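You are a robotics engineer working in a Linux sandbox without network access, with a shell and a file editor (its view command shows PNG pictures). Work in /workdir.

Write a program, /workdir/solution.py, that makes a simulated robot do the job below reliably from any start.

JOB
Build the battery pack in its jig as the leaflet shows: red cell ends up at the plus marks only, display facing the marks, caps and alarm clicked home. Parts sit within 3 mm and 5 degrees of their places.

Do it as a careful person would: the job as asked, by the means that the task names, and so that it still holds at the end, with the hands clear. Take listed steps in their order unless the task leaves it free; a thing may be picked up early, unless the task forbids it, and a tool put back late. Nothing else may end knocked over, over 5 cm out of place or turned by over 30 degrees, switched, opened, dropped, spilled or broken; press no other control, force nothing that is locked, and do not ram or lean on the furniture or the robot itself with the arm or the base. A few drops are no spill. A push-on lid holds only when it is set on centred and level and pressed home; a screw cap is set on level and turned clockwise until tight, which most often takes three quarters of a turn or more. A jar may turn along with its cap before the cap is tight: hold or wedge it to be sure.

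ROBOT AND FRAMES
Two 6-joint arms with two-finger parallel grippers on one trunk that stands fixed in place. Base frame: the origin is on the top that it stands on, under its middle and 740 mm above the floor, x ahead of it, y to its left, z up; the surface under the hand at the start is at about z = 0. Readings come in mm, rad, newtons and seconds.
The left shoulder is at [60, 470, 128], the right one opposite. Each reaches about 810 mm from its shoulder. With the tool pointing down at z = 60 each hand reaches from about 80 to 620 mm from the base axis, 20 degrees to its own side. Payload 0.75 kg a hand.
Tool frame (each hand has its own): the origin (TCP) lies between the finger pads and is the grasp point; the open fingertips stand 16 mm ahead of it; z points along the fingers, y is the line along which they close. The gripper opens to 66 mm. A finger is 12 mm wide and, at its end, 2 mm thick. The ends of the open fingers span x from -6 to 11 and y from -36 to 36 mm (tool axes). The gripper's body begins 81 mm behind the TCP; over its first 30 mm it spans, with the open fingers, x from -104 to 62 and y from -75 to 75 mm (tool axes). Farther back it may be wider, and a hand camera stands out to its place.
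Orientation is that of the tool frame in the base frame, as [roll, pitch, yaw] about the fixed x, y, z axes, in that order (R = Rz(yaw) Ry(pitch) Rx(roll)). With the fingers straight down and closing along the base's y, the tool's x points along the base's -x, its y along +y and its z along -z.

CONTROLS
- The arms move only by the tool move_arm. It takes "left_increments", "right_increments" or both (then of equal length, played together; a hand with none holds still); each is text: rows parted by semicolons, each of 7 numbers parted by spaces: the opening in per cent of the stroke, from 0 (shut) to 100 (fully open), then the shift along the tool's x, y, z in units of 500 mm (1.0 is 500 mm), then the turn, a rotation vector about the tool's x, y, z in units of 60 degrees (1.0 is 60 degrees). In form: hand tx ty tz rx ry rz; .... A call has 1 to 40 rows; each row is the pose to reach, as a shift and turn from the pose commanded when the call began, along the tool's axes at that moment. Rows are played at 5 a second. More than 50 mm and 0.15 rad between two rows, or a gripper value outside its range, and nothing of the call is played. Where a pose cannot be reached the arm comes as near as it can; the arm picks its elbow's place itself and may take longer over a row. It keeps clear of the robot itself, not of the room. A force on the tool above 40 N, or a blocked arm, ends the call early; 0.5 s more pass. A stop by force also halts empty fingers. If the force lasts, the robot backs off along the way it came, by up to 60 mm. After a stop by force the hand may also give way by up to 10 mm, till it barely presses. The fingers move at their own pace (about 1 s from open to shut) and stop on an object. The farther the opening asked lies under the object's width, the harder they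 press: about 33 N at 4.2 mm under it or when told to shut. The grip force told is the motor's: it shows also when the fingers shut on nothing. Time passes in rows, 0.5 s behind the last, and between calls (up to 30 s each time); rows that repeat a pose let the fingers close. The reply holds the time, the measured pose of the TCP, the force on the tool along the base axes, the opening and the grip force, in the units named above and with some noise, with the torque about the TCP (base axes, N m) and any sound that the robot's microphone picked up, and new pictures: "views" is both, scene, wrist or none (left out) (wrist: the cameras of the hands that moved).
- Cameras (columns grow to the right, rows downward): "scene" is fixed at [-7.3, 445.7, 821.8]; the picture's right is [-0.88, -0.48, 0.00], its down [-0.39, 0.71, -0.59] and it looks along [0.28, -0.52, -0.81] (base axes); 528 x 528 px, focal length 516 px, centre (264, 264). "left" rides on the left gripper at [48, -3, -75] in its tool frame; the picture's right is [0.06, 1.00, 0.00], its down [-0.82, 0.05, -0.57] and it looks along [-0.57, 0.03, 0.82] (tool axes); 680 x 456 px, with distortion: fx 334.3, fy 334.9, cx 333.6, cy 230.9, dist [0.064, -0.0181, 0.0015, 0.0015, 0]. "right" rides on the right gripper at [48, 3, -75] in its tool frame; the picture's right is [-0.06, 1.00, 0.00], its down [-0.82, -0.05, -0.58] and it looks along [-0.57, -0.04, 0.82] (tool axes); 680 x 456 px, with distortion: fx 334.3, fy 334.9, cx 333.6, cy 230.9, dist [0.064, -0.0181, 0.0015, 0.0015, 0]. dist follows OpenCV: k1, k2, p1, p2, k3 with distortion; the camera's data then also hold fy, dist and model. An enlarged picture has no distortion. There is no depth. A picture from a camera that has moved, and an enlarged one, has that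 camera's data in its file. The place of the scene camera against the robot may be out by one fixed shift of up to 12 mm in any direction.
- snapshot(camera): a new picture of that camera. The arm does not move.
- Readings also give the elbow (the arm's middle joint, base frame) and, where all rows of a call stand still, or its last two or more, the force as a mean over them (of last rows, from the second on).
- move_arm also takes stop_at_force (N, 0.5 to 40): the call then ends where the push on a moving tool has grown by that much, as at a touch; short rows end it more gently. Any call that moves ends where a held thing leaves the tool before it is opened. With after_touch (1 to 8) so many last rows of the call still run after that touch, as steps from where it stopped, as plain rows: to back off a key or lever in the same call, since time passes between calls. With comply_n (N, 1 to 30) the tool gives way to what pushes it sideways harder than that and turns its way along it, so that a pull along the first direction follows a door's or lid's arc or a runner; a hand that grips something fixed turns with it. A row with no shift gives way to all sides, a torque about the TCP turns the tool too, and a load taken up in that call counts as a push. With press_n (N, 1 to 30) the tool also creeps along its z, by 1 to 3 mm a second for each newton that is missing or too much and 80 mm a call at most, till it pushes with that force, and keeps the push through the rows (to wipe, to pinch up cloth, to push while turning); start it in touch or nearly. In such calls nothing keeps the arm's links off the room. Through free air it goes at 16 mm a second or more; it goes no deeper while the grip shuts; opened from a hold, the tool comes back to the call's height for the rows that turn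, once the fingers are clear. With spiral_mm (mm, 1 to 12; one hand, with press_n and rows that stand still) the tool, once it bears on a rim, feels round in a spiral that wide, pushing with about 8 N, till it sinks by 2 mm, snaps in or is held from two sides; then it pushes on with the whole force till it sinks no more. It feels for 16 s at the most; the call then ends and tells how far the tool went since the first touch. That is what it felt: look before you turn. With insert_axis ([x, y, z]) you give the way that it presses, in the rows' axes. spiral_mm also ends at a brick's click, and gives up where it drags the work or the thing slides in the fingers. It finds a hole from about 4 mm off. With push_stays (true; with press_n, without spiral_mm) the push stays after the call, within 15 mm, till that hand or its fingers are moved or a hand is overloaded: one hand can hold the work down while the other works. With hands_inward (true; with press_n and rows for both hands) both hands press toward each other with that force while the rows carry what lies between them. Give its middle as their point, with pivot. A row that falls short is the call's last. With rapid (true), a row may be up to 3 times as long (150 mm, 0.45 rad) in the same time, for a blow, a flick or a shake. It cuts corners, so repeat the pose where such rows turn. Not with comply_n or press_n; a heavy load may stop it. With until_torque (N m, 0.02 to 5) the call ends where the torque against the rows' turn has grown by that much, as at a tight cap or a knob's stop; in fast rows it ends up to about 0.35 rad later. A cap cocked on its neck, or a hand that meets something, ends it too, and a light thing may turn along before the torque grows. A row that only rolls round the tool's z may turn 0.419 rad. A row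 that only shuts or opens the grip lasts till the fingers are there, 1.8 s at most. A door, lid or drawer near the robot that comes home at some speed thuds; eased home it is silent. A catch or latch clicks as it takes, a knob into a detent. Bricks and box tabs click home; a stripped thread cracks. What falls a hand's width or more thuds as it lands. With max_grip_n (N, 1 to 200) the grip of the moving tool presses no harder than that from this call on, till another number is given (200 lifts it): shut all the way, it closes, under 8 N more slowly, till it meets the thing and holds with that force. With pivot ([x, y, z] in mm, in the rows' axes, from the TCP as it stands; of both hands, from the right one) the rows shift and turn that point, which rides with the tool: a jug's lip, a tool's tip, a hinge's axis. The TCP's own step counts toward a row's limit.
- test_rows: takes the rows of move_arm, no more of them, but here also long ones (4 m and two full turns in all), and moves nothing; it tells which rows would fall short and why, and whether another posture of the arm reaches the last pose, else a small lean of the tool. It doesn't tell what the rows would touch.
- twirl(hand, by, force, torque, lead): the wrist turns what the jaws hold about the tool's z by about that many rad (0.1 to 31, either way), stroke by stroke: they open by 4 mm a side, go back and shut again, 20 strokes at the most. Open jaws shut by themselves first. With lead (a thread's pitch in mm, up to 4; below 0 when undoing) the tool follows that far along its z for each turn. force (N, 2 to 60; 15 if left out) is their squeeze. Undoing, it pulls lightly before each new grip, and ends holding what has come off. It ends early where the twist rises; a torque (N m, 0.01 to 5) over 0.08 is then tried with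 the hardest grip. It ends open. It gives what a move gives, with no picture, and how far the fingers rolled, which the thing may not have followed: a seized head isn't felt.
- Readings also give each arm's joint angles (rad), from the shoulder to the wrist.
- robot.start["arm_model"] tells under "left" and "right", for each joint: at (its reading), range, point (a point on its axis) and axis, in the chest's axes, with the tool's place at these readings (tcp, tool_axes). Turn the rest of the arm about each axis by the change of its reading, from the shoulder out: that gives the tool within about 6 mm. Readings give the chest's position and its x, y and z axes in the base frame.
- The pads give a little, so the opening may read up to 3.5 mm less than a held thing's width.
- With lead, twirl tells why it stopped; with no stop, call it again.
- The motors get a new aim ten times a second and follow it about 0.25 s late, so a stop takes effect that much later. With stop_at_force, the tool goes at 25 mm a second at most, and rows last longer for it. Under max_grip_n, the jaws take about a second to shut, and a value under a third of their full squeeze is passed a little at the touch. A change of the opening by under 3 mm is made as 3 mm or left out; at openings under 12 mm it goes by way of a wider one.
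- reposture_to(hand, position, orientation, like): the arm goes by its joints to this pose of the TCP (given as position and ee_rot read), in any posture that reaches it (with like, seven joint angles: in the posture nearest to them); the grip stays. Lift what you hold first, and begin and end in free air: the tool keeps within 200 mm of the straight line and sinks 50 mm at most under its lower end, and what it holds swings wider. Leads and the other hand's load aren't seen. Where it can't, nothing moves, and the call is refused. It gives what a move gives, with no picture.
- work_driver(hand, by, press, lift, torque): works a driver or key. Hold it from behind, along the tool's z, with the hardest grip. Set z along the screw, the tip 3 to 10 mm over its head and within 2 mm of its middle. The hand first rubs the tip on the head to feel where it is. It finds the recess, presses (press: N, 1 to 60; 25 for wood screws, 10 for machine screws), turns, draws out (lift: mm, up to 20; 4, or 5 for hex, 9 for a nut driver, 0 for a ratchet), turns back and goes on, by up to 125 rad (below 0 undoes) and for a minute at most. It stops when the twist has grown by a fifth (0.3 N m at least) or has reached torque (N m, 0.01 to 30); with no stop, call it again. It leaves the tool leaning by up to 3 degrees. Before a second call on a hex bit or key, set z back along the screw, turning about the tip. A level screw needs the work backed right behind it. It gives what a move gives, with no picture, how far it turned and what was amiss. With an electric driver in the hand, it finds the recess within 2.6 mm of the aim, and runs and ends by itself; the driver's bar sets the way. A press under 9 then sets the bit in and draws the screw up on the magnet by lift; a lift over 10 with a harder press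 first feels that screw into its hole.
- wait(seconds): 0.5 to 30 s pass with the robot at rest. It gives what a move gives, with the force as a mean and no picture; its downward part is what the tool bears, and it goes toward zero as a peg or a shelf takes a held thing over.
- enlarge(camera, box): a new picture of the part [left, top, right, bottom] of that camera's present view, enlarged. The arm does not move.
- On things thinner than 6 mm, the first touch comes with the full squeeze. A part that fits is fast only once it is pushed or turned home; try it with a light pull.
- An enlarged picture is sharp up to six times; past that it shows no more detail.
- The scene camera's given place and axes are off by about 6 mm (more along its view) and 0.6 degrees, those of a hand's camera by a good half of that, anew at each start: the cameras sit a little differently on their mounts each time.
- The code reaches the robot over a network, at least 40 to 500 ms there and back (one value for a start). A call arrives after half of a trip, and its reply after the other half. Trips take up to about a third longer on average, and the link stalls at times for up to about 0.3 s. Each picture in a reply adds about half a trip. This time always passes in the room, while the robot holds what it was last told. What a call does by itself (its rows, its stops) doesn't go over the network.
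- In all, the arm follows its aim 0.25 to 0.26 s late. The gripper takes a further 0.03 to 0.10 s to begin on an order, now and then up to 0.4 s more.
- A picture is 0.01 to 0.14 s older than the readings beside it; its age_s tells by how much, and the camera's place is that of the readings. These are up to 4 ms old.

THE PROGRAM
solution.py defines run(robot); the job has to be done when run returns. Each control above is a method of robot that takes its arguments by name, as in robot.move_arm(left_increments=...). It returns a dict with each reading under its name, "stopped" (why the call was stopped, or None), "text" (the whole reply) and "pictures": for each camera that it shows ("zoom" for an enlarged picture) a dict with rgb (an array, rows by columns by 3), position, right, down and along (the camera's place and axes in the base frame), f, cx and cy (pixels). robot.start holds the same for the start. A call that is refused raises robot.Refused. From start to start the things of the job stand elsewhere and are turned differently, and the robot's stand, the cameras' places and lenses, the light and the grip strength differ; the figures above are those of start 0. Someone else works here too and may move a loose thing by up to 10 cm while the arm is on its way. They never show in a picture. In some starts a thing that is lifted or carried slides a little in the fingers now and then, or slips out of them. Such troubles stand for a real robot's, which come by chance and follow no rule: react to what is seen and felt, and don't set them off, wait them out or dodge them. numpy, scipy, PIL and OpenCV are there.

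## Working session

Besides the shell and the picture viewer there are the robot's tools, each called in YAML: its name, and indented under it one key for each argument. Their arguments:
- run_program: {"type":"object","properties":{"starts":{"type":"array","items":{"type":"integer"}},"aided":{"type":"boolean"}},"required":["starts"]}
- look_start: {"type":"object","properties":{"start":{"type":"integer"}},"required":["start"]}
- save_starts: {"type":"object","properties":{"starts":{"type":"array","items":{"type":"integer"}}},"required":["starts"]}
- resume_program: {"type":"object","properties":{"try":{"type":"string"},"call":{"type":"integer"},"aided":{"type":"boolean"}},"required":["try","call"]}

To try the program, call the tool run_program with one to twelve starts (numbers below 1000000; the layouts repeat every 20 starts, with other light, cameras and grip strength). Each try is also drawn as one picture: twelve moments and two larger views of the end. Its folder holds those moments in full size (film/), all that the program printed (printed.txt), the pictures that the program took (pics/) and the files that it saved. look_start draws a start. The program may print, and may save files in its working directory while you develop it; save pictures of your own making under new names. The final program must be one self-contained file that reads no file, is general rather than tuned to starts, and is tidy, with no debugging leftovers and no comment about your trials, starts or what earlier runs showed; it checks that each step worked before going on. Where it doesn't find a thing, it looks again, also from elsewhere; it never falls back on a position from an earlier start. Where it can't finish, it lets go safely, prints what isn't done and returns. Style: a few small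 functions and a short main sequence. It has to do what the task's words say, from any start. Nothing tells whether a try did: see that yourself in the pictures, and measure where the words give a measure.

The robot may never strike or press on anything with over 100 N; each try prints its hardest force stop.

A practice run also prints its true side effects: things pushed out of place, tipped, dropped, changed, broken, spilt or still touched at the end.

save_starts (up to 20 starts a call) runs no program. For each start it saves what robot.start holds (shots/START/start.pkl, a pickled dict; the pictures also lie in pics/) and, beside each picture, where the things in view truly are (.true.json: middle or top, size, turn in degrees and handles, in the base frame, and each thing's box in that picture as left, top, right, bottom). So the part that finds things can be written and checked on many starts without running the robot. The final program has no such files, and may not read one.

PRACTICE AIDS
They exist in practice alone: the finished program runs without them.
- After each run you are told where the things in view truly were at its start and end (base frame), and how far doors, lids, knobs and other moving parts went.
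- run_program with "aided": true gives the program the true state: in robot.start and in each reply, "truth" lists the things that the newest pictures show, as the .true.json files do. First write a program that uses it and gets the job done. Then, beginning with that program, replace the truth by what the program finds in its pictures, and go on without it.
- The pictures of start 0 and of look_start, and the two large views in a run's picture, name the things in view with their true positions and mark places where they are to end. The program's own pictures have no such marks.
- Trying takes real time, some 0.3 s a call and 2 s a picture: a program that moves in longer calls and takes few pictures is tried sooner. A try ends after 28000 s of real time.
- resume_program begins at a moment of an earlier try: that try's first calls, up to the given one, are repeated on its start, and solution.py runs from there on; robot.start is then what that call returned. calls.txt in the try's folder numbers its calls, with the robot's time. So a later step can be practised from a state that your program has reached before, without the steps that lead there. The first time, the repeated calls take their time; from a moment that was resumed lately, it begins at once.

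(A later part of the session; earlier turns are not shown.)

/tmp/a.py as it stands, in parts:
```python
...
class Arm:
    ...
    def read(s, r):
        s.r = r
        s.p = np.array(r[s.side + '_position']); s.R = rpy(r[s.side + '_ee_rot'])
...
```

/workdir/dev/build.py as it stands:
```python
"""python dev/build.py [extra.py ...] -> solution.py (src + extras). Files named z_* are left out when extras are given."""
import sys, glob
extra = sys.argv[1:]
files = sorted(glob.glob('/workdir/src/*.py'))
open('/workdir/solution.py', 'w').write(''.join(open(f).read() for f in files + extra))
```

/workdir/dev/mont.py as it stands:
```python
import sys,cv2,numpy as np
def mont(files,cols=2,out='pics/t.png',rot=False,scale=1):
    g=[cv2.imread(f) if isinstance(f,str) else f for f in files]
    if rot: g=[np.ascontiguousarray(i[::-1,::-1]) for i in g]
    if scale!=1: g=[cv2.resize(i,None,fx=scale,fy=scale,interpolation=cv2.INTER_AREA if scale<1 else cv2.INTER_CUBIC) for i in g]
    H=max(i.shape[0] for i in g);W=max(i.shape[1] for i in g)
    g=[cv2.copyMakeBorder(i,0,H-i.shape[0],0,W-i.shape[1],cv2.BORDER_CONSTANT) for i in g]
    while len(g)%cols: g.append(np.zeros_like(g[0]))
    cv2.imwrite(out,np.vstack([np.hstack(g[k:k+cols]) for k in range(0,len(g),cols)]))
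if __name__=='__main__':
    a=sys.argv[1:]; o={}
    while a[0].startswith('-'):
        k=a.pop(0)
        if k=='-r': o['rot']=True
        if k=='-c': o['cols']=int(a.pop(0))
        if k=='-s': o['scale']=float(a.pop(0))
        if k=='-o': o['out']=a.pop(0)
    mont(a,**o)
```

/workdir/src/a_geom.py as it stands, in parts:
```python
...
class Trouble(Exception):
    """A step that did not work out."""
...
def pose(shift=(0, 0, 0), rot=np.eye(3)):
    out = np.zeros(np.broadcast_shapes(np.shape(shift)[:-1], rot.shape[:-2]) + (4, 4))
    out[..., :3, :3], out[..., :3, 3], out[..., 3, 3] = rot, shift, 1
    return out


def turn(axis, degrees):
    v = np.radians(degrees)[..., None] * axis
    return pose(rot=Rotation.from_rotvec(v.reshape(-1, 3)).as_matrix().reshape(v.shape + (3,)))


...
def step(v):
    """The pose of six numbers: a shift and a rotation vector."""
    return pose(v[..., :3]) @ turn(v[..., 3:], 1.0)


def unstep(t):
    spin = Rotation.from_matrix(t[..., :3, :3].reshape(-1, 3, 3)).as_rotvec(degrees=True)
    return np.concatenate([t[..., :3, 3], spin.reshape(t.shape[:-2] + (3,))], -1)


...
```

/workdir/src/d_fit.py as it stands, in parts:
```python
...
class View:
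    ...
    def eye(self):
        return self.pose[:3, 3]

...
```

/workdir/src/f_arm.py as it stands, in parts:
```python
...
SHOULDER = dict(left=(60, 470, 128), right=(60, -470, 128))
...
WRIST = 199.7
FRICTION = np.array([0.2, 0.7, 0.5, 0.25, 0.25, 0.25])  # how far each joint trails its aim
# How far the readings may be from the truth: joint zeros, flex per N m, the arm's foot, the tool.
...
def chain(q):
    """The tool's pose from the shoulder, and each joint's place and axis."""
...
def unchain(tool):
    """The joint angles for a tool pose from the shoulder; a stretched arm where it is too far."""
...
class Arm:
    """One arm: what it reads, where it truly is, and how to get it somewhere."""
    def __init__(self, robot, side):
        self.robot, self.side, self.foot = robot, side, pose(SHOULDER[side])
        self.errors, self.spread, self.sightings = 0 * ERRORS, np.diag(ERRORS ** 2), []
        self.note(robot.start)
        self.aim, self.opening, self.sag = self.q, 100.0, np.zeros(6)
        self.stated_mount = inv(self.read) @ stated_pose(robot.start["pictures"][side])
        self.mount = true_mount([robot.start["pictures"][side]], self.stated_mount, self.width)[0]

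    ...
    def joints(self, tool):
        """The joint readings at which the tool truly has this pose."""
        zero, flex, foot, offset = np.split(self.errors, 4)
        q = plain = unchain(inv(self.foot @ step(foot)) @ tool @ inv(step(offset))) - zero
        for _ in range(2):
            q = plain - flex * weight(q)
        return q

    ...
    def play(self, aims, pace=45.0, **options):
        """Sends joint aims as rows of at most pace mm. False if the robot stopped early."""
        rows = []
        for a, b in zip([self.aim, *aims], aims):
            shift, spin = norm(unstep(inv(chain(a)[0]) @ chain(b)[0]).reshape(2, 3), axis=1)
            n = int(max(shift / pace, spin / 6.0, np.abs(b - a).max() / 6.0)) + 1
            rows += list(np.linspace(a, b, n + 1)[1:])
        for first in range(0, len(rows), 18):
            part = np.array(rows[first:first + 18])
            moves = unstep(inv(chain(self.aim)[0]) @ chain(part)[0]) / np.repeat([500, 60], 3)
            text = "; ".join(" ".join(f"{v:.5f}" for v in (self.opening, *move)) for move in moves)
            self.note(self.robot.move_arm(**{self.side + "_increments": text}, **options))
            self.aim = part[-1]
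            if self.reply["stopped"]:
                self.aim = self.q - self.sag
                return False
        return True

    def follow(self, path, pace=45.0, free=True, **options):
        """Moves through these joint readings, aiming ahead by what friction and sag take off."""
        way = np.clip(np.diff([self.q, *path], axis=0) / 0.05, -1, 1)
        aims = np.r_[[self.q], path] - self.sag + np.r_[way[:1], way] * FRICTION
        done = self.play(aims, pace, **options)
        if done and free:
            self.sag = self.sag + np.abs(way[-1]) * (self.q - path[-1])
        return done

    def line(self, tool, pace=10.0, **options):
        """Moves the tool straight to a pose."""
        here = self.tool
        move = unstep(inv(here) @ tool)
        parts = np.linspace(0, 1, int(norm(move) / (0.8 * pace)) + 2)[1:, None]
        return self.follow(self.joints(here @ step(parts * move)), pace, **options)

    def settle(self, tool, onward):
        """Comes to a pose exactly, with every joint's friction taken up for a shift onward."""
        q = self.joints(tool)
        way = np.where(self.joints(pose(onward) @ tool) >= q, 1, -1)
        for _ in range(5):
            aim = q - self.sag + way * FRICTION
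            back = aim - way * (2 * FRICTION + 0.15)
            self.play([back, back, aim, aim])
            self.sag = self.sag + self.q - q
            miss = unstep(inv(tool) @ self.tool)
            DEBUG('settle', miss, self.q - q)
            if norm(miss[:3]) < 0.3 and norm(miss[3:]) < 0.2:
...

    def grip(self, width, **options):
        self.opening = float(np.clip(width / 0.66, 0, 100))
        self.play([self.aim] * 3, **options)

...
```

```bash
cd /workdir; cat > /tmp/g.py <<'E'
exec(open('/workdir/dev/lib.py').read())
log=pickle.load(open('runs/004_start0/log.pkl','rb'))
for l in log:
    if l['tag']!='hyst': continue
    r=l['r']; sd=l['side']; foot=pose(SHOULDER[sd])
    rd=pose(r[sd+'_position'],Rotation.from_euler('xyz',r[sd+'_ee_rot']).as_matrix())
    q=unchain(inv(foot)@rd); qc=unchain(inv(foot)@pose(l['cp'],l['cR']))
    print(l['cp'],rd[:3,3]-l['cp'],qc[:3],q[:3],q-qc,r['t'])
E
python /tmp/g.py
```

```text
[277. -40. 150.] [-0.7  0.3  4.9] [67.02 22.28 74.65] [67.12 21.61 74.8 ] [ 0.1  -0.67  0.15 -0.02 -0.24  0.1 ] 73.0
[279. -40. 150.] [-1.5 -0.1  2.3] [66.8  22.44 74.4 ] [66.98 21.95 74.75] [ 0.18 -0.49  0.35 -0.06 -0.24  0.26] 74.3
[281. -40. 150.] [-1.  -0.6  2.2] [66.57 22.61 74.14] [66.69 22.14 74.48] [ 0.12 -0.47  0.34 -0.1  -0.15  0.2 ] 75.6
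[279. -40. 150.] [ 1.1 -0.5  2.2] [66.8  22.44 74.4 ] [66.68 22.16 74.43] [-0.11 -0.28  0.04 -0.08 -0.08 -0.05] 77.0
[277. -40. 150.] [1.2 0.1 1.4] [67.02 22.28 74.65] [66.94 22.17 74.57] [-0.09 -0.11 -0.08 -0.1  -0.09 -0.07] 78.3
[275. -40. 150.] [1.4 0.4 0.5] [67.25 22.12 74.91] [67.11 22.14 74.79] [-0.14  0.02 -0.12  0.01 -0.15 -0.13] 79.6
[273. -40. 150.] [ 1.4  0.6 -0.4] [67.48 21.96 75.16] [67.36 22.11 75.01] [-0.11  0.15 -0.15 -0.04 -0.14 -0.13] 80.9
[271. -40. 150.] [ 1.4 -0.4 -3.1] [67.7 21.8 75.4] [67.54 22.14 75.45] [-0.16  0.34  0.05 -0.03 -0.1  -0.18] 82.2
[269. -40. 150.] [ 1.6  0.5 -3.4] [67.93 21.64 75.65] [67.81 22.07 75.63] [-0.12  0.43 -0.02 -0.1  -0.26 -0.12] 83.5
[271. -40. 150.] [-0.5  0.3 -3.4] [67.7 21.8 75.4] [67.83 22.1  75.58] [ 0.13  0.31  0.18 -0.16 -0.18  0.15] 84.8
[273. -40. 150.] [-1.3 -0.1 -3.3] [67.48 21.96 75.16] [67.68 22.13 75.52] [ 0.21  0.18  0.36 -0.17 -0.2   0.35] 86.2
[275. -40. 150.] [-1.9 -0.7 -2.8] [67.25 22.12 74.91] [67.49 22.1  75.47] [ 0.24 -0.01  0.57 -0.17 -0.23  0.27] 87.5
[275. -38. 150.] [-1.2 -1.1  0.2] [67.34 22.5  74.3 ] [67.49 22.08 74.95] [ 0.15 -0.42  0.64 -0.17 -0.35  0.25] 88.8
[275. -36. 150.] [-0.6 -1.7  1.8] [67.44 22.89 73.7 ] [67.45 22.21 74.44] [ 0.02 -0.68  0.74 -0.08 -0.42  0.13] 90.1
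[275. -34. 150.] [ 0.4 -1.6  1.6] [67.53 23.28 73.08] [67.46 22.78 73.58] [-0.07 -0.5   0.5  -0.11 -0.26  0.04] 91.5
[275. -36. 150.] [0.4 0.5 1.4] [67.44 22.89 73.7 ] [67.46 22.8  73.58] [ 0.02 -0.08 -0.11 -0.11 -0.05  0.1 ] 92.8
[275. -38. 150.] [-0.1  1.  -0.8] [67.34 22.5  74.3 ] [67.45 22.75 74.08] [ 0.11  0.25 -0.22 -0.12  0.05  0.15] 94.1
[275. -40. 150.] [-1.   1.6 -4.3] [67.25 22.12 74.91] [67.46 22.72 74.77] [ 0.21  0.6  -0.13 -0.08 -0.06  0.21] 95.4
[275. -42. 150.] [-0.1  1.4 -6.7] [67.15 21.73 75.5 ] [67.27 22.7  75.26] [ 0.12  0.96 -0.24 -0.1   0.04  0.16] 96.7
[275. -44. 150.] [-0.6  1.6 -7.1] [67.06 21.35 76.09] [67.24 22.33 75.92] [ 0.18  0.97 -0.17 -0.11 -0.03  0.24] 98.0
[275. -46. 150.] [-0.4  1.4 -6.7] [66.96 20.98 76.68] [67.11 21.92 76.49] [ 0.15  0.94 -0.19 -0.1   0.02  0.2 ] 99.3
[275. -44. 150.] [-0.4 -0.7 -6.5] [67.06 21.35 76.09] [67.11 21.89 76.49] [ 0.05  0.54  0.39 -0.1  -0.18  0.13] 100.6
[275. -42. 150.] [ 0.2 -1.7 -4.9] [67.15 21.73 75.5 ] [67.08 21.83 76.29] [-0.08  0.09  0.79 -0.08 -0.52 -0.01] 101.9
[275. -40. 150.] [ 0.3 -1.7 -1.4] [67.25 22.12 74.91] [67.17 21.85 75.6 ] [-0.08 -0.27  0.69 -0.1  -0.44 -0.01] 103.2
[275. -40. 152.] [ 0.3 -1.8 -1.6] [67.25 22.07 74.6 ] [67.18 21.82 75.3 ] [-0.07 -0.24  0.7  -0.12 -0.41  0.  ] 104.5
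[275. -40. 154.] [ 0.5 -1.8 -2.3] [67.25 22.02 74.29] [67.16 21.82 75.05] [-0.09 -0.2   0.76 -0.13 -0.5   0.11] 105.8
[275. -40. 156.] [ 0.7 -2.1 -2.5] [67.25 21.97 73.98] [67.14 21.81 74.72] [-0.11 -0.16  0.75 -0.17 -0.42  0.11] 107.1
[275. -40. 154.] [ 0.9 -1.7 -0.3] [67.25 22.02 74.29] [67.12 21.82 74.66] [-0.13 -0.2   0.38 -0.12 -0.13  0.01] 108.4
[275. -40. 152.] [ 1.2 -0.6  1.4] [67.25 22.07 74.6 ] [67.13 21.83 74.71] [-0.12 -0.23  0.12 -0.11 -0.15 -0.03] 109.8
[275. -40. 150.] [ 1.3 -0.1  3.2] [67.25 22.12 74.91] [67.17 21.84 74.76] [-0.08 -0.28 -0.14 -0.17  0.   -0.03] 111.0
[275. -40. 148.] [ 1.1 -0.1  3. ] [67.25 22.17 75.21] [67.19 21.87 75.14] [-0.06 -0.3  -0.07 -0.16 -0.05 -0.07] 112.3
[275. -40. 146.] [1.1 0.5 4.3] [67.25 22.22 75.51] [67.19 21.89 75.24] [-0.06 -0.34 -0.26 -0.09  0.02 -0.1 ] 113.6
[275. -40. 144.] [1.1 0.6 5.4] [67.25 22.28 75.8 ] [67.22 21.82 75.53] [-0.03 -0.46 -0.27 -0.16  0.   -0.08] 114.9
[275. -40. 146.] [1.  0.4 3. ] [67.25 22.22 75.51] [67.2  21.89 75.48] [-0.05 -0.33 -0.02 -0.1  -0.23 -0.06] 116.3
[275. -40. 148.] [ 0.4 -0.6  0.5] [67.25 22.17 75.21] [67.22 21.89 75.57] [-0.03 -0.28  0.36 -0.12 -0.35  0.04] 117.6
[275. -40. 150.] [ 0.2 -1.2 -1.4] [67.25 22.12 74.91] [67.24 21.86 75.59] [-0.01 -0.25  0.69 -0.19 -0.54  0.07] 118.9
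```

```bash
cd /workdir; cat > dev/x1.py <<'E'


import pickle
np.set_printoptions(precision=2, suppress=True, linewidth=170)
def DEBUG(*a): print(*a)
DOWN = turn(Y, 180)
def run(robot):
    R = Arm(robot, 'right')
    def to(A, tool): A.follow(np.linspace(A.q, A.joints(tool), 6)[1:])
    for P, yaw in (((282, -85, 160), 90),):
        tool = pose(P) @ turn(Z, yaw) @ DOWN
        to(R, tool); q = R.joints(tool); way = np.where(R.joints(pose(-10 * Z) @ tool) >= q, 1, -1); print(q, way)
        def show(tag): print(tag, R.q - R.aim, R.read[:3, 3] - (R.foot @ chain(R.aim)[0])[:3, 3], np.degrees(R.reply['right_joint angles'])[[1, 3, 5]])
        for name, extra, n, hold in (('A', 0.15, 1, 1), ('B', 0.8, 1, 1), ('C', 0.8, 8, 1), ('D', 0.15, 8, 4)):
            back = q - way * (2 * FRICTION + extra)
            for k in range(6):
                R.play([back] * (1 + hold) + list(np.linspace(back, q, n + 1)[1:]) + [q] * hold); show(name)
        for k in range(5): R.play([q]); show('hold')
        for k in range(5):
            R.play(R.joints(pose(np.array([8, 16, 16, 13, 10, 7, 4, 2, 0, 0])[:, None] * Z) @ tool)); show('cart')
        for k in range(14):
            R.play([R.joints(pose(-(k + 1) * 0.7 * Z) @ tool)]); show('step')
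E
python dev/build.py dev/x1.py
```

```text
(no output)
```

run_program:
  starts: [0]

```text
start 0: the program ran to its end; ended at 98 s after 49 calls; force stops 0; side effects: none; picture: runs/008_start0/film.png
truly, at the start (base frame, mm): battery cell middle [265.0, 207.0, 44.0], turned -90.0 degrees; battery cell middle [265.0, 117.0, 44.0], turned -65.0 degrees; battery cell middle [397.0, 176.0, 44.0], turned 27.0 degrees; battery cell middle [265.0, 162.0, 44.0], turned -15.0 degrees; battery cell middle [379.0, 113.0, 44.0], turned 44.0 degrees; battery cell middle [325.0, 207.0, 44.0], turned 35.0 degrees; cell spacer middle [165.0, 83.0, 8.0], turned 80.0 degrees; contact board middle [423.0, -137.0, 27.0], turned -90.0 degrees; lock cap middle [201.0, -141.0, 16.0], turned 89.0 degrees; lock cap middle [210.0, -204.0, 16.0], turned 16.0 degrees; socket cap middle [258.0, -297.0, 16.0], turned 159.0 degrees; voltage alarm middle [285.0, -215.0, 25.0], turned -90.0 degrees; cell case middle [282.0, -25.0, 52.0], turned -90.0 degrees; green project board middle [327.0, -25.0, 12.0], turned -90.0 degrees; battery pack leaflet middle [599.0, 0.0, 133.0], turned -98.0 degrees; blue club t-shirt middle [342.0, 426.0, 39.0], its own corners (two of the hem, then the upper outer ends) [[347.0, 507.0, 6.0], [365.0, 431.0, 5.0], [244.0, 410.0, 5.0], [415.0, 487.0, 7.0]], the middle of its top edge [289.0, 334.0, 6.0], 17% lying open
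truly, at the end (base frame, mm): battery cell middle [265.0, 207.0, 44.0], turned -90.0 degrees; battery cell middle [265.0, 117.0, 44.0], turned -65.0 degrees; battery cell middle [397.0, 176.0, 44.0], turned 27.0 degrees; battery cell middle [265.0, 162.0, 44.0], turned -15.0 degrees; battery cell middle [379.0, 113.0, 44.0], turned 44.0 degrees; battery cell middle [325.0, 207.0, 44.0], turned 35.0 degrees; cell spacer middle [165.0, 83.0, 8.0], turned 80.0 degrees; contact board middle [423.0, -137.0, 27.0], turned -90.0 degrees; lock cap middle [201.0, -141.0, 16.0], turned 89.0 degrees; lock cap middle [210.0, -204.0, 16.0], turned 16.0 degrees; socket cap middle [258.0, -297.0, 16.0], turned 159.0 degrees; voltage alarm middle [285.0, -215.0, 25.0], turned -90.0 degrees; cell case middle [282.0, -25.0, 52.0], turned -90.0 degrees; green project board middle [327.0, -25.0, 12.0], turned -90.0 degrees; battery pack leaflet middle [599.0, 0.0, 133.0], turned -98.0 degrees; blue club t-shirt middle [342.0, 426.0, 39.0], its own corners (two of the hem, then the upper outer ends) [[347.0, 507.0, 6.0], [365.0, 431.0, 5.0], [244.0, 410.0, 5.0], [415.0, 487.0, 7.0]], the middle of its top edge [289.0, 334.0, 6.0], 17% lying open
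 0.02] [0.2 0.1 4.7] [16.79 79.58 82.79]
C [-0.03 -0.46 -0.07 -0.31  0.08  0.02] [ 1.  -0.9  3.9] [17.02 79.53 83.08]
D [-0.03 -0.5   0.   -0.23 -0.09 -0.11] [ 0.9 -0.5  3.9] [16.9  79.58 82.91]
D [-0.11 -0.67 -0.   -0.32 -0.11 -0.29] [ 1.7 -1.   5.2] [16.79 79.53 83.02]
D [-0.06 -0.32 -0.09 -0.17  0.17 -0.03] [ 0.7 -0.9  2.9] [17.19 79.41 83.31]
D [-0.11 -0.55 -0.34 -0.37  0.09 -0.17] [ 2.2 -0.4  6.1] [16.9  79.3  83.08]
D [-0.15 -0.76  0.08 -0.39 -0.21 -0.31] [ 2.1 -1.3  5.5] [16.67 79.58 82.79]
D [-0.11 -0.71 -0.04 -0.32 -0.03 -0.29] [ 1.6 -1.1  5.7] [16.67 79.53 83.02]
hold [-0.11 -0.7  -0.01 -0.32 -0.07 -0.29] [ 1.6 -1.1  5.5] [16.79 79.53 83.02]
hold [-0.1  -0.68 -0.   -0.31 -0.1  -0.4 ] [ 1.6 -1.   5.3] [16.79 79.58 83.02]
hold [-0.09 -0.69  0.04 -0.31 -0.14 -0.38] [ 1.5 -1.   5.1] [16.79 79.58 82.91]
hold [-0.09 -0.61 -0.03 -0.32 -0.01 -0.39] [ 1.5 -1.1  4.9] [16.79 79.58 82.91]
hold [-0.08 -0.62  0.   -0.32 -0.03 -0.38] [ 1.4 -1.1  4.8] [16.79 79.58 82.91]
cart [-0.05 -0.55 -0.27 -0.31  0.04 -0.34] [ 1.6 -0.2  5.7] [16.79 79.41 83.02]
cart [-0.02 -0.56 -0.34 -0.33  0.25  0.26] [ 1.2 -0.5  6.1] [16.9  79.18 83.31]
cart [-0.03 -0.46 -0.28 -0.29  0.24  0.18] [ 1.1 -0.6  5. ] [16.9  79.41 83.19]
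cart [-0.03 -0.41 -0.36 -0.29  0.28  0.19] [ 1.2 -0.4  5.1] [16.9  79.3  83.19]
cart [-0.03 -0.48 -0.21 -0.29  0.19  0.19] [ 1.  -0.7  4.8] [17.02 79.41 83.19]
step [-0.03 -0.49 -0.29 -0.29  0.28  0.19] [ 1.  -0.7  5.3] [17.02 79.41 83.08]
step [-0.02 -0.43 -0.34 -0.29  0.28  0.2 ] [ 1.1 -0.4  5.1] [17.02 79.53 83.02]
step [-0.02 -0.42 -0.28 -0.29  0.2   0.2 ] [ 1.1 -0.4  4.7] [17.02 79.7  82.79]
step [-0.03 -0.45 -0.33 -0.29  0.29  0.19] [ 1.1 -0.5  5.2] [17.07 79.7  82.79]
step [-0.02 -0.47 -0.37 -0.23  0.25  0.2 ] [ 1.  -0.1  5.6] [17.07 79.81 82.62]
step [-0.04 -0.49 -0.27 -0.23  0.17  0.17] [ 1.1 -0.3  5.2] [17.07 79.93 82.51]
step [-0.04 -0.51 -0.17 -0.23  0.08  0.18] [ 1.  -0.4  4.8] [17.07 80.1  82.28]
step [-0.03 -0.46 -0.33 -0.23  0.2   0.19] [ 1.1 -0.1  5.3] [17.07 80.1  82.22]
step [-0.05 -0.51 -0.22 -0.23  0.14  0.17] [ 1.1 -0.4  5.1] [17.07 80.21 82.1 ]
step [-0.05 -0.49 -0.32 -0.23  0.22  0.17] [ 1.2 -0.3  5.5] [17.19 80.27 81.99]
step [ 0.01 -0.46 -0.18 -0.29  0.15  0.24] [ 0.8 -0.4  4.5] [17.19 80.62 81.7 ]
step [-0.01 -0.49 -0.19 -0.23  0.09  0.15] [ 0.9 -0.2  4.8] [17.19 80.67 81.59]
step [ 0.01 -0.48 -0.15 -0.29  0.14  0.18] [ 0.8 -0.5  4.5] [17.19 80.79 81.47]
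step [-0.02 -0.49 -0.23 -0.23  0.13  0.14] [ 1.  -0.2  5. ] [17.19 80.79 81.42]
```

```bash
cd /workdir; cat runs/008_start0/printed.txt | cut -c1-200
```

```text
[ 60.03  17.34  79.7    0.    82.96 -29.97] [ 1  1  1  1 -1  1]
A [-0.02 -0.41  0.1  -0.38 -0.24 -0.08] [ 1.4 -0.6  2.7] [17.02 79.58 82.79]
A [ 0.1  -0.43 -0.2  -0.56  0.04  0.01] [ 1.2 -0.2  4.4] [17.02 79.41 83.02]
A [-0.09 -0.62  0.15 -0.31  0.02 -0.15] [ 1.  -1.8  4. ] [16.79 79.7  83.08]
A [-0.1  -0.53 -0.09 -0.27 -0.13 -0.28] [ 1.7 -0.4  4.6] [16.9  79.41 83.02]
A [-0.06 -0.56 -0.05 -0.27 -0.14  0.16] [ 1.4 -0.4  4.6] [16.9  79.53 82.91]
A [-0.04 -0.37 -0.26 -0.29  0.13  0.12] [ 1.3 -0.3  4.2] [17.07 79.3  83.08]
B [-0.06 -0.47 -0.4  -0.22  0.27 -0.31] [ 1.3 -0.3  5.7] [17.02 79.13 83.31]
B [ 0.01 -0.74  0.02 -0.37 -0.08 -0.04] [ 0.9 -0.8  5.7] [16.79 79.53 83.08]
B [-0.18 -0.62 -0.4  -0.27  0.27 -0.26] [ 2.2 -0.9  6.9] [16.79 79.18 83.31]
B [-0.04 -0.88  0.02 -0.34 -0.   -0.22] [ 1.  -1.3  6.7] [16.62 79.58 83.02]
B [-0.14 -0.78  0.15 -0.24 -0.17 -0.33] [ 1.4 -1.4  5.3] [16.62 79.7  82.79]
B [-0.02 -0.87  0.28 -0.33 -0.39 -0.25] [ 1.  -0.9  5.3] [16.5  79.93 82.62]
C [-0.06 -0.9   0.32 -0.33 -0.41 -0.24] [ 1.2 -1.2  5.3] [16.5  79.93 82.68]
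C [ 0.07 -0.58 -0.02 -0.27 -0.15  0.11] [0.5 0.  4.6] [16.9  79.53 82.91]
C [-0.09 -0.64 -0.22 -0.32  0.08 -0.04] [ 1.7 -0.7  6.1] [16.79 79.41 83.02]
C [ 0.   -0.39  0.08 -0.27  0.02 -0.18] [ 0.5 -1.   2.6] [17.07 79.7  83.02]
C [ 0.09 -0.63  0.04 -0.24 -0.21  0.02] [0.2 0.1 4.7] [16.79 79.58 82.79]
C [-0.03 -0.46 -0.07 -0.31  0.08  0.02] [ 1.  -0.9  3.9] [17.02 79.53 83.08]
D [-0.03 -0.5   0.   -0.23 -0.09 -0.11] [ 0.9 -0.5  3.9] [16.9  79.58 82.91]
D [-0.11 -0.67 -0.   -0.32 -0.11 -0.29] [ 1.7 -1.   5.2] [16.79 79.53 83.02]
D [-0.06 -0.32 -0.09 -0.17  0.17 -0.03] [ 0.7 -0.9  2.9] [17.19 79.41 83.31]
D [-0.11 -0.55 -0.34 -0.37  0.09 -0.17] [ 2.2 -0.4  6.1] [16.9  79.3  83.08]
D [-0.15 -0.76  0.08 -0.39 -0.21 -0.31] [ 2.1 -1.3  5.5] [16.67 79.58 82.79]
D [-0.11 -0.71 -0.04 -0.32 -0.03 -0.29] [ 1.6 -1.1  5.7] [16.67 79.53 83.02]
hold [-0.11 -0.7  -0.01 -0.32 -0.07 -0.29] [ 1.6 -1.1  5.5] [16.79 79.53 83.02]
hold [-0.1  -0.68 -0.   -0.31 -0.1  -0.4 ] [ 1.6 -1.   5.3] [16.79 79.58 83.02]
hold [-0.09 -0.69  0.04 -0.31 -0.14 -0.38] [ 1.5 -1.   5.1] [16.79 79.58 82.91]
hold [-0.09 -0.61 -0.03 -0.32 -0.01 -0.39] [ 1.5 -1.1  4.9] [16.79 79.58 82.91]
hold [-0.08 -0.62  0.   -0.32 -0.03 -0.38] [ 1.4 -1.1  4.8] [16.79 79.58 82.91]
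cart [-0.05 -0.55 -0.27 -0.31  0.04 -0.34] [ 1.6 -0.2  5.7] [16.79 79.41 83.02]
cart [-0.02 -0.56 -0.34 -0.33  0.25  0.26] [ 1.2 -0.5  6.1] [16.9  79.18 83.31]
cart [-0.03 -0.46 -0.28 -0.29  0.24  0.18] [ 1.1 -0.6  5. ] [16.9  79.41 83.19]
cart [-0.03 -0.41 -0.36 -0.29  0.28  0.19] [ 1.2 -0.4  5.1] [16.9  79.3  83.19]
cart [-0.03 -0.48 -0.21 -0.29  0.19  0.19] [ 1.  -0.7  4.8] [17.02 79.41 83.19]
step [-0.03 -0.49 -0.29 -0.29  0.28  0.19] [ 1.  -0.7  5.3] [17.02 79.41 83.08]
step [-0.02 -0.43 -0.34 -0.29  0.28  0.2 ] [ 1.1 -0.4  5.1] [17.02 79.53 83.02]
step [-0.02 -0.42 -0.28 -0.29  0.2   0.2 ] [ 1.1 -0.4  4.7] [17.02 79.7  82.79]
step [-0.03 -0.45 -0.33 -0.29  0.29  0.19] [ 1.1 -0.5  5.2] [17.07 79.7  82.79]
step [-0.02 -0.47 -0.37 -0.23  0.25  0.2 ] [ 1.  -0.1  5.6] [17.07 79.81 82.62]
step [-0.04 -0.49 -0.27 -0.23  0.17  0.17] [ 1.1 -0.3  5.2] [17.07 79.93 82.51]
step [-0.04 -0.51 -0.17 -0.23  0.08  0.18] [ 1.  -0.4  4.8] [17.07 80.1  82.28]
step [-0.03 -0.46 -0.33 -0.23  0.2   0.19] [ 1.1 -0.1  5.3] [17.07 80.1  82.22]
step [-0.05 -0.51 -0.22 -0.23  0.14  0.17] [ 1.1 -0.4  5.1] [17.07 80.21 82.1 ]
step [-0.05 -0.49 -0.32 -0.23  0.22  0.17] [ 1.2 -0.3  5.5] [17.19 80.27 81.99]
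step [ 0.01 -0.46 -0.18 -0.29  0.15  0.24] [ 0.8 -0.4  4.5] [17.19 80.62 81.7 ]
step [-0.01 -0.49 -0.19 -0.23  0.09  0.15] [ 0.9 -0.2  4.8] [17.19 80.67 81.59]
step [ 0.01 -0.48 -0.15 -0.29  0.14  0.18] [ 0.8 -0.5  4.5] [17.19 80.79 81.47]
step [-0.02 -0.49 -0.23 -0.23  0.13  0.14] [ 1.  -0.2  5. ] [17.19 80.79 81.42]
```

```bash
cd /workdir; python - <<'E'
s=open('src/f_arm.py').read()
a=s.index('    def follow(self'); b=s.index('    def grip(self')
s=s[:a]+'''    def follow(self, path, pace=45.0, free=True, **options):
        """Moves through these joint readings, aiming ahead by what friction and sag take off."""
        if min(q[2] for q in path) < 27:
            raise Trouble("out of reach")
        aims = []
        for move, q in zip(np.diff([self.q, *path], axis=0), path):
            self.lead = np.clip(self.lead + 2 * move, -FRICTION, FRICTION)
            aims.append(q - self.sag + self.lead)
        done = self.play(aims, pace, **options)
        if done and free:
            self.sag = np.clip(self.sag + (np.abs(self.lead) >= FRICTION) * (self.q - path[-1]), -2, 2)
        return done

    def line(self, tool, pace=10.0, **options):
        """Moves the tool straight to a pose."""
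        here = self.tool
        move = unstep(inv(here) @ tool)
        parts = np.linspace(0, 1, int(norm(move) / (0.8 * pace)) + 2)[1:, None]
        return self.follow(self.joints(here @ step(parts * move)), pace, **options)

    def glide(self, tool, back):
        """Comes in to a pose from a shift back of it, in steps that each make up for the last one's miss."""
        for share in (1, 0.8, 0.62, 0.46, 0.32, 0.2, 0.1, 0):
            self.line(pose(share * back) @ tool, 2.5 if share < 1 else 10)
            DEBUG('glide', self.tool[:3, 3] - tool[:3, 3] - share * back, self.q - self.joints(pose(share * back) @ tool), self.lead)

'''+s[b:]
s=s.replace("self.aim, self.opening, self.sag = self.q, 100.0, np.zeros(6)","self.aim, self.opening, self.sag, self.lead = self.q, 100.0, np.zeros(6), np.zeros(6)")
s=s.replace("self.aim = self.q - self.sag\n","self.aim = self.q\n")
s=s.replace("FRICTION = np.array([0.2, 0.7, 0.5, 0.25, 0.25, 0.25])","FRICTION = np.array([0.12, 0.6, 0.4, 0.13, 0.25, 0.18])")
open('src/f_arm.py','w').write(s)
E
cat > dev/x1.py <<'E'


import pickle
np.set_printoptions(precision=2, suppress=True, linewidth=170)
def DEBUG(*a): print(*a)
DOWN = turn(Y, 180)
def run(robot):
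    L, R = Arm(robot, 'left'), Arm(robot, 'right')
    def to(A, tool): A.follow(np.linspace(A.q, A.joints(tool), 6)[1:])
    to(L, pose((250, 380, 300)) @ turn(Z, -20) @ DOWN)
    for A, P, yaw, tilt in ((R, (282, -85, 130), 90, 0), (R, (282, -25, 130), 0, 0), (R, (282, -57, 135), 0, 40), (R, (150, -200, 50), 40, 0), (L, (282, -85, 130), -90, -25), (L, (282, 30, 130), 90, 0)):
        if A is L and P[1] < 0: to(R, pose((250, -380, 300)) @ turn(Z, 20) @ DOWN)
        tool = pose(P) @ turn(Z, yaw) @ turn(Y, tilt) @ DOWN
        to(A, pose(70 * Z) @ tool); print(P, A.q); A.line(pose(25 * Z) @ tool)
        A.glide(tool, 20 * Z)
        g = pose(-8 * Z) @ tool; A.line(g, 2.5, free=False); print('down', A.tool[:3, 3] - g[:3, 3])
        g = pose(70 * Z) @ tool; A.line(g); print('up', A.tool[:3, 3] - g[:3, 3])
E
python dev/build.py dev/x1.py
```

```text
(no output)
```

run_program:
  starts: [0]

```text
start 0: the program ran to its end; ended at 138 s after 76 calls; force stops 0; side effects: none; picture: runs/009_start0/film.png
truly, at the start (base frame, mm): battery cell middle [265.0, 207.0, 44.0], turned -90.0 degrees; battery cell middle [265.0, 117.0, 44.0], turned -65.0 degrees; battery cell middle [397.0, 176.0, 44.0], turned 27.0 degrees; battery cell middle [265.0, 162.0, 44.0], turned -15.0 degrees; battery cell middle [379.0, 113.0, 44.0], turned 44.0 degrees; battery cell middle [325.0, 207.0, 44.0], turned 35.0 degrees; cell spacer middle [165.0, 83.0, 8.0], turned 80.0 degrees; contact board middle [423.0, -137.0, 27.0], turned -90.0 degrees; lock cap middle [201.0, -141.0, 16.0], turned 89.0 degrees; lock cap middle [210.0, -204.0, 16.0], turned 16.0 degrees; socket cap middle [258.0, -297.0, 16.0], turned 159.0 degrees; voltage alarm middle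 [285.0, -215.0, 25.0], turned -90.0 degrees; cell case middle [282.0, -25.0, 52.0], turned -90.0 degrees; green project board middle [327.0, -25.0, 12.0], turned -90.0 degrees; battery pack leaflet middle [599.0, 0.0, 133.0], turned -98.0 degrees; blue club t-shirt middle [342.0, 426.0, 39.0], its own corners (two of the hem, then the upper outer ends) [[347.0, 507.0, 6.0], [365.0, 431.0, 5.0], [244.0, 410.0, 5.0], [415.0, 487.0, 7.0]], the middle of its top edge [289.0, 334.0, 6.0], 17% lying open
truly, at the end (base frame, mm): battery cell middle [265.0, 207.0, 44.0], turned -90.0 degrees; battery cell middle [265.0, 117.0, 44.0], turned -65.0 degrees; battery cell middle [397.0, 176.0, 44.0], turned 27.0 degrees; battery cell middle [265.0, 162.0, 44.0], turned -15.0 degrees; battery cell middle [379.0, 113.0, 44.0], turned 44.0 degrees; battery cell middle [325.0, 207.0, 44.0], turned 35.0 degrees; cell spacer middle [165.0, 83.0, 8.0], turned 80.0 degrees; contact board middle [423.0, -137.0, 27.0], turned -90.0 degrees; lock cap middle [201.0, -141.0, 16.0], turned 89.0 degrees; lock cap middle [210.0, -204.0, 16.0], turned 16.0 degrees; socket cap middle [258.0, -297.0, 16.0], turned 159.0 degrees; voltage alarm middle [285.0, -215.0, 25.0], turned -90.0 degrees; cell case middle [282.0, -25.0, 52.0], turned -90.0 degrees; green project board middle [327.0, -25.0, 12.0], turned -90.0 degrees; landing pad middle [307.0, -463.0, 24.0], its own corners [[316.0, -469.0, 1.0], [233.0, -375.0, 10.0], [296.0, -412.0, 90.0], [411.0, -577.0, 1.0]], 19% lying open; battery pack leaflet middle [599.0, 0.0, 133.0], turned -98.0 degrees
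  0.1] [-0.    0.07 -0.1   0.02  0.23  0.19] [ 0.04  0.6   0.4   0.13 -0.25 -0.18]
glide [-0.7  0.5  0.2] [-0.03 -0.08  0.05  0.33 -0.13 -0.59] [ 0.04  0.6   0.4   0.1  -0.25 -0.18]
glide [-0.7  0.1 -0.3] [-0.02  0.13 -0.08  0.28  0.15  0.14] [ 0.09  0.6   0.4  -0.13 -0.25  0.18]
glide [ 0.7 -0.1 -0.4] [-0.06  0.19 -0.13 -0.14  0.14  0.11] [ 0.12  0.6   0.4  -0.13 -0.25 -0.09]
glide [ 0.7 -0.4 -0.2] [-0.04 -0.06  0.12 -0.21 -0.16  0.17] [ 0.12  0.6   0.4   0.13 -0.25 -0.18]
glide [-0.3 -0.1  0.1] [ 0.04 -0.13  0.13  0.02 -0.15  0.23] [ 0.12  0.6   0.4   0.13 -0.25 -0.18]
glide [-0.2  0.2  0.3] [ 0.04 -0.1   0.05  0.02 -0.09  0.11] [ 0.04  0.6   0.4   0.09 -0.25 -0.18]
down [0.2 0.6 0.1]
up [-0.5 -0.8  1.4]
(282, -85, 130) [-65.23  36.09  46.21 -10.58  75.92  25.92]
glide [-0.3  0.   0.8] [-0.04  0.02 -0.21  0.07  0.25 -0.16] [-0.12 -0.6   0.4  -0.13 -0.25  0.18]
glide [0.  0.  1.4] [-0.06 -0.17  0.05  0.19 -0.08 -0.17] [-0.04 -0.56  0.4  -0.13 -0.25  0.18]
glide [-0.5  0.3 -0.6] [-0.04 -0.2   0.49 -0.02 -0.4   0.12] [ 0.08 -0.14  0.4  -0.13 -0.25  0.18]
glide [-1.8  0.7  2.4] [-0.07 -0.34  0.15 -0.17  0.24 -0.04] [ 0.12  0.36  0.4  -0.13 -0.25  0.18]
glide [ 1.2 -0.2  5.7] [ 0.15 -0.4  -0.21 -0.18  0.02  0.45] [ 0.12  0.6   0.4   0.11 -0.25  0.18]
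glide [ 0.2 -0.1  3.8] [-0.11 -0.24 -0.28  0.44  0.22 -0.56] [-0.12  0.6   0.4   0.13 -0.25 -0.18]
glide [-1.1 -1.1  0.9] [-0.1  -0.14  0.18 -0.2  -0.38  0.26] [ 0.1   0.6   0.4  -0.13 -0.25  0.18]
glide [-1.3  0.7 -3.7] [-0.09  0.29  0.04  0.06  0.31 -0.17] [ 0.12  0.6   0.4   0.13 -0.18 -0.18]
down [-0.1 -0.2  3. ]
up [0.1 0.5 3.7]
(282, 30, 130) [ -63.13   28.57   55.15   -0.06   96.88 -153.36]
glide [ 0.3  0.1 -0.1] [ 0.02 -0.1   0.19  0.03 -0.23  0.03] [-0.12 -0.6   0.4   0.07 -0.25  0.1 ]
glide [-1.   1.1 -0.4] [-0.03 -0.31  0.59 -0.03 -0.26 -0.02] [-0.12 -0.28  0.4   0.01 -0.25  0.03]
glide [-0.1 -0.8  3.6] [-0.03 -0.35 -0.12 -0.05 -0.09  0.1 ] [-0.05  0.45  0.4   0.07 -0.25  0.07]
glide [-0.1 -0.6  4.3] [-0.04 -0.32 -0.29  0.    0.16  0.08] [ 0.01  0.6   0.4   0.13 -0.25 -0.13]
glide [-0.3 -0.5  2.8] [-0.06 -0.34  0.03  0.01 -0.14 -0.28] [ 0.1   0.6   0.4   0.13 -0.25 -0.18]
glide [ 0.1  0.4 -0.7] [ 0.03  0.1  -0.03 -0.    0.12  0.33] [ 0.12  0.6   0.4   0.11 -0.25  0.18]
glide [ 0.1  0.4 -2.2] [ 0.04  0.1   0.26 -0.03 -0.22  0.06] [ 0.05  0.5   0.4   0.12 -0.25 -0.18]
glide [ 0.1  0.4 -0.4] [ 0.04  0.05 -0.01 -0.03  0.1   0.06] [-0.03  0.4   0.4   0.13 -0.25 -0.18]
down [ 0.6 -0.4  1.7]
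up [0.4 0.3 2.5]
```

```bash
cd /workdir; head -32 runs/009_start0/printed.txt | cut -c1-200
```

```text
(282, -85, 130) [ 60.24  17.32  72.63  -0.31  90.53 -29.58]
glide [ 0.1 -0.8  4. ] [-0.08 -0.41 -0.15  0.04  0.32 -0.07] [-0.    0.6   0.4   0.13 -0.25  0.18]
glide [ 0.4 -0.5 -0.8] [-0.09 -0.09  0.3   0.04 -0.31  0.03] [ 0.12  0.6   0.4   0.06 -0.25  0.18]
glide [0.6 0.2 0.4] [-0.06 -0.05  0.    0.01 -0.14  0.13] [ 0.12  0.6   0.4  -0.02 -0.25  0.13]
glide [-0.5  0.4  0.2] [ 0.14  0.28 -0.46 -0.12  0.57  0.17] [ 0.12  0.6   0.4  -0.03 -0.25 -0.12]
glide [ 0.3 -0.  -2.3] [-0.04  0.22  0.12  0.02 -0.19 -0.15] [-0.12  0.25  0.4   0.13 -0.25 -0.18]
glide [ 0.2 -0.1 -0. ] [-0.04  0.1  -0.15  0.02  0.2   0.25] [-0.03  0.01  0.4   0.09 -0.25  0.12]
glide [ 0.1 -0.5 -0.2] [-0.05  0.03 -0.01  0.02  0.12  0.13] [ 0.04 -0.03  0.4   0.04 -0.25 -0.18]
glide [0.1 0.7 1.2] [ 0.02 -0.   -0.23  0.03  0.12  0.08] [ 0.12  0.07  0.4  -0.   -0.25 -0.18]
down [-0.3 -0.1 -0.8]
up [-0.4  0.  -3.5]
(282, -25, 130) [63.5  29.77 52.13 -0.25 98.21 63.38]
glide [-0.3 -0.5 -1.6] [-0.04 -0.1   0.47  0.11 -0.34 -0.07] [ 0.04 -0.6   0.4  -0.13 -0.25 -0.03]
glide [ 0.1 -0.1 -0.5] [-0.01 -0.2   0.42 -0.01 -0.46  0.08] [ 0.12 -0.32  0.4  -0.13 -0.25  0.1 ]
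glide [ 1.4 -0.1  2.5] [-0.03 -0.16 -0.21 -0.29  0.06  0.02] [ 0.12  0.17  0.4  -0.11 -0.25 -0.06]
glide [ 0.3 -0.9  0.9] [ 0.03 -0.26  0.25 -0.27 -0.1   0.08] [ 0.12  0.6   0.4   0.13 -0.25 -0.1 ]
glide [-1.1 -0.2  1.9] [ 0.07 -0.34  0.2   0.09 -0.04  0.04] [ 0.06  0.6   0.4   0.13 -0.25 -0.18]
glide [-0.2  0.  -0.2] [ 0.02  0.17 -0.25  0.01  0.31 -0.08] [-0.07  0.6   0.4  -0.05 -0.25 -0.18]
glide [0.2 0.4 1.3] [ 0.02  0.14 -0.48 -0.04  0.42 -0.07] [-0.11  0.34  0.4  -0.07 -0.25 -0.03]
glide [ 0.5  0.4 -0.4] [-0.01  0.04  0.02 -0.06 -0.19  0.09] [-0.12  0.16  0.4   0.01 -0.25  0.11]
down [ 0.  -0.6 -0.8]
up [ 0.  -0.8 -0.5]
(282, -57, 135) [ 49.48  42.12  38.33  35.11 122.04  62.61]
glide [-0.2  0.3 -0.7] [-0.02  0.18 -0.07  0.22  0.08  0.26] [ 0.12 -0.6   0.4  -0.13 -0.25 -0.18]
glide [0.  0.1 0.6] [ 0.02 -0.11  0.02 -0.04 -0.07 -0.12] [ 0.12 -0.6   0.4  -0.13 -0.25 -0.18]
glide [-1.  -1.2  0.3] [ 0.09 -0.17  0.25 -0.22  0.18 -0.39] [ 0.09 -0.3   0.4  -0.13 -0.25 -0.18]
glide [-0.3  0.8  2.9] [ 0.08 -0.27 -0.19  0.03 -0.03  0.01] [-0.09  0.15  0.4   0.06 -0.25 -0.06]
glide [-0.6  0.8  3. ] [ 0.06 -0.21 -0.22  0.21  0.09  0.04] [-0.12  0.6   0.4  -0.13 -0.25 -0.18]
glide [0.3 0.3 2.2] [ 0.04 -0.14 -0.3  -0.11  0.12  0.05] [-0.12  0.6   0.4  -0.13 -0.25 -0.18]
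glide [ 0.6 -1.  -1.6] [-0.17 -0.09  0.52  0.01 -0.31 -0.09] [-0.12  0.6   0.4  -0.06 -0.25 -0.18]
glide [-0.5  0.9 -0.4] [ 0.11  0.14 -0.18  0.02  0.01  0.09] [ 0.12  0.6  -0.05 -0.13 -0.22 -0.18]
down [-0.   0.6  2.3]
```

```bash
cd /workdir; cat > dev/x1.py <<'E'


import pickle
np.set_printoptions(precision=2, suppress=True, linewidth=170)
def DEBUG(*a): print(*a)
DOWN = turn(Y, 180)
def glide(A, tool, variant):
    A.line(pose(10 * Z) @ tool, 3.0); errs = []
    for k, h in enumerate(np.r_[np.linspace(9, 0, 10)]):
        goal = pose(h * Z) @ tool; before = pose((h + 1) * Z) @ tool
        q1, q0 = A.joints(goal), A.joints(before)
        miss = (A.tool[:3, 3] - before[:3, 3]); errs.append(miss)
        lat = miss * (1, 1, 0)
        if variant == 1:
            fix = 0.5 * (q0 - A.q)
        elif variant == 2:
            fix = 0.7 * (A.joints(pose(-lat) @ before) - q0)
        else:
            _, places, axes = chain(A.q)
            J = np.radians(np.cross(axes, chain(A.q)[0][:3, 3] - places)).T[:2]
            W = np.array([0.3, 0, 0.3, 1, 1, 0]) if variant == 3 else np.array([0.15, 0, 0, 1, 1, 0])
            fix = -(0.7 if variant == 3 else 1.0) * (W * (J.T @ np.linalg.solve((J * W) @ J.T + 0.1 * np.eye(2), lat[:2])))
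        new = A.aim + q1 - q0 + fix
        A.play([(A.aim + new) / 2, new])
    errs.append(A.tool[:3, 3] - tool[:3, 3])
    qs = A.joints(pose(-np.arange(5)[:, None] * Z) @ tool); A.play(A.aim + qs[1:] - qs[0])
    errs.append(A.tool[:3, 3] - tool[:3, 3] + 4 * Z)
    errs = np.array(errs); print(variant, norm(errs[:, :2], axis=1).round(1), 'z %.1f' % errs[-2, 2], unstep(inv(tool) @ A.tool)[3:])
    return norm(errs[:, :2], axis=1)
def run(robot):
    L, R = Arm(robot, 'left'), Arm(robot, 'right')
    def to(A, tool): A.follow(np.linspace(A.q, A.joints(tool), 6)[1:])
    to(L, pose((250, 380, 300)) @ turn(Z, -20) @ DOWN); res = {}
    for A, P, yaw, tilt in ((R, (282, -85, 130), 90, 0), (R, (282, -25, 130), 0, 0), (R, (282, -57, 135), 0, 40), (R, (150, -200, 50), 40, 0), (L, (282, -85, 130), -90, -25), (L, (282, 30, 130), 90, 0)):
        if A is L and P[1] < 0: to(R, pose((250, -380, 300)) @ turn(Z, 20) @ DOWN)
        tool = pose(P) @ turn(Z, yaw) @ turn(Y, tilt) @ DOWN
        to(A, pose(70 * Z) @ tool); print(P)
        for variant in (1, 2, 3, 4):
            A.line(pose(25 * Z) @ tool); res.setdefault(variant, []).append(glide(A, tool, variant)); A.line(pose(60 * Z) @ tool)
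    for v, r in res.items(): print(v, np.sqrt((np.array(r) ** 2).mean(0)))
E
python dev/build.py dev/x1.py
```

```text
(no output)
```

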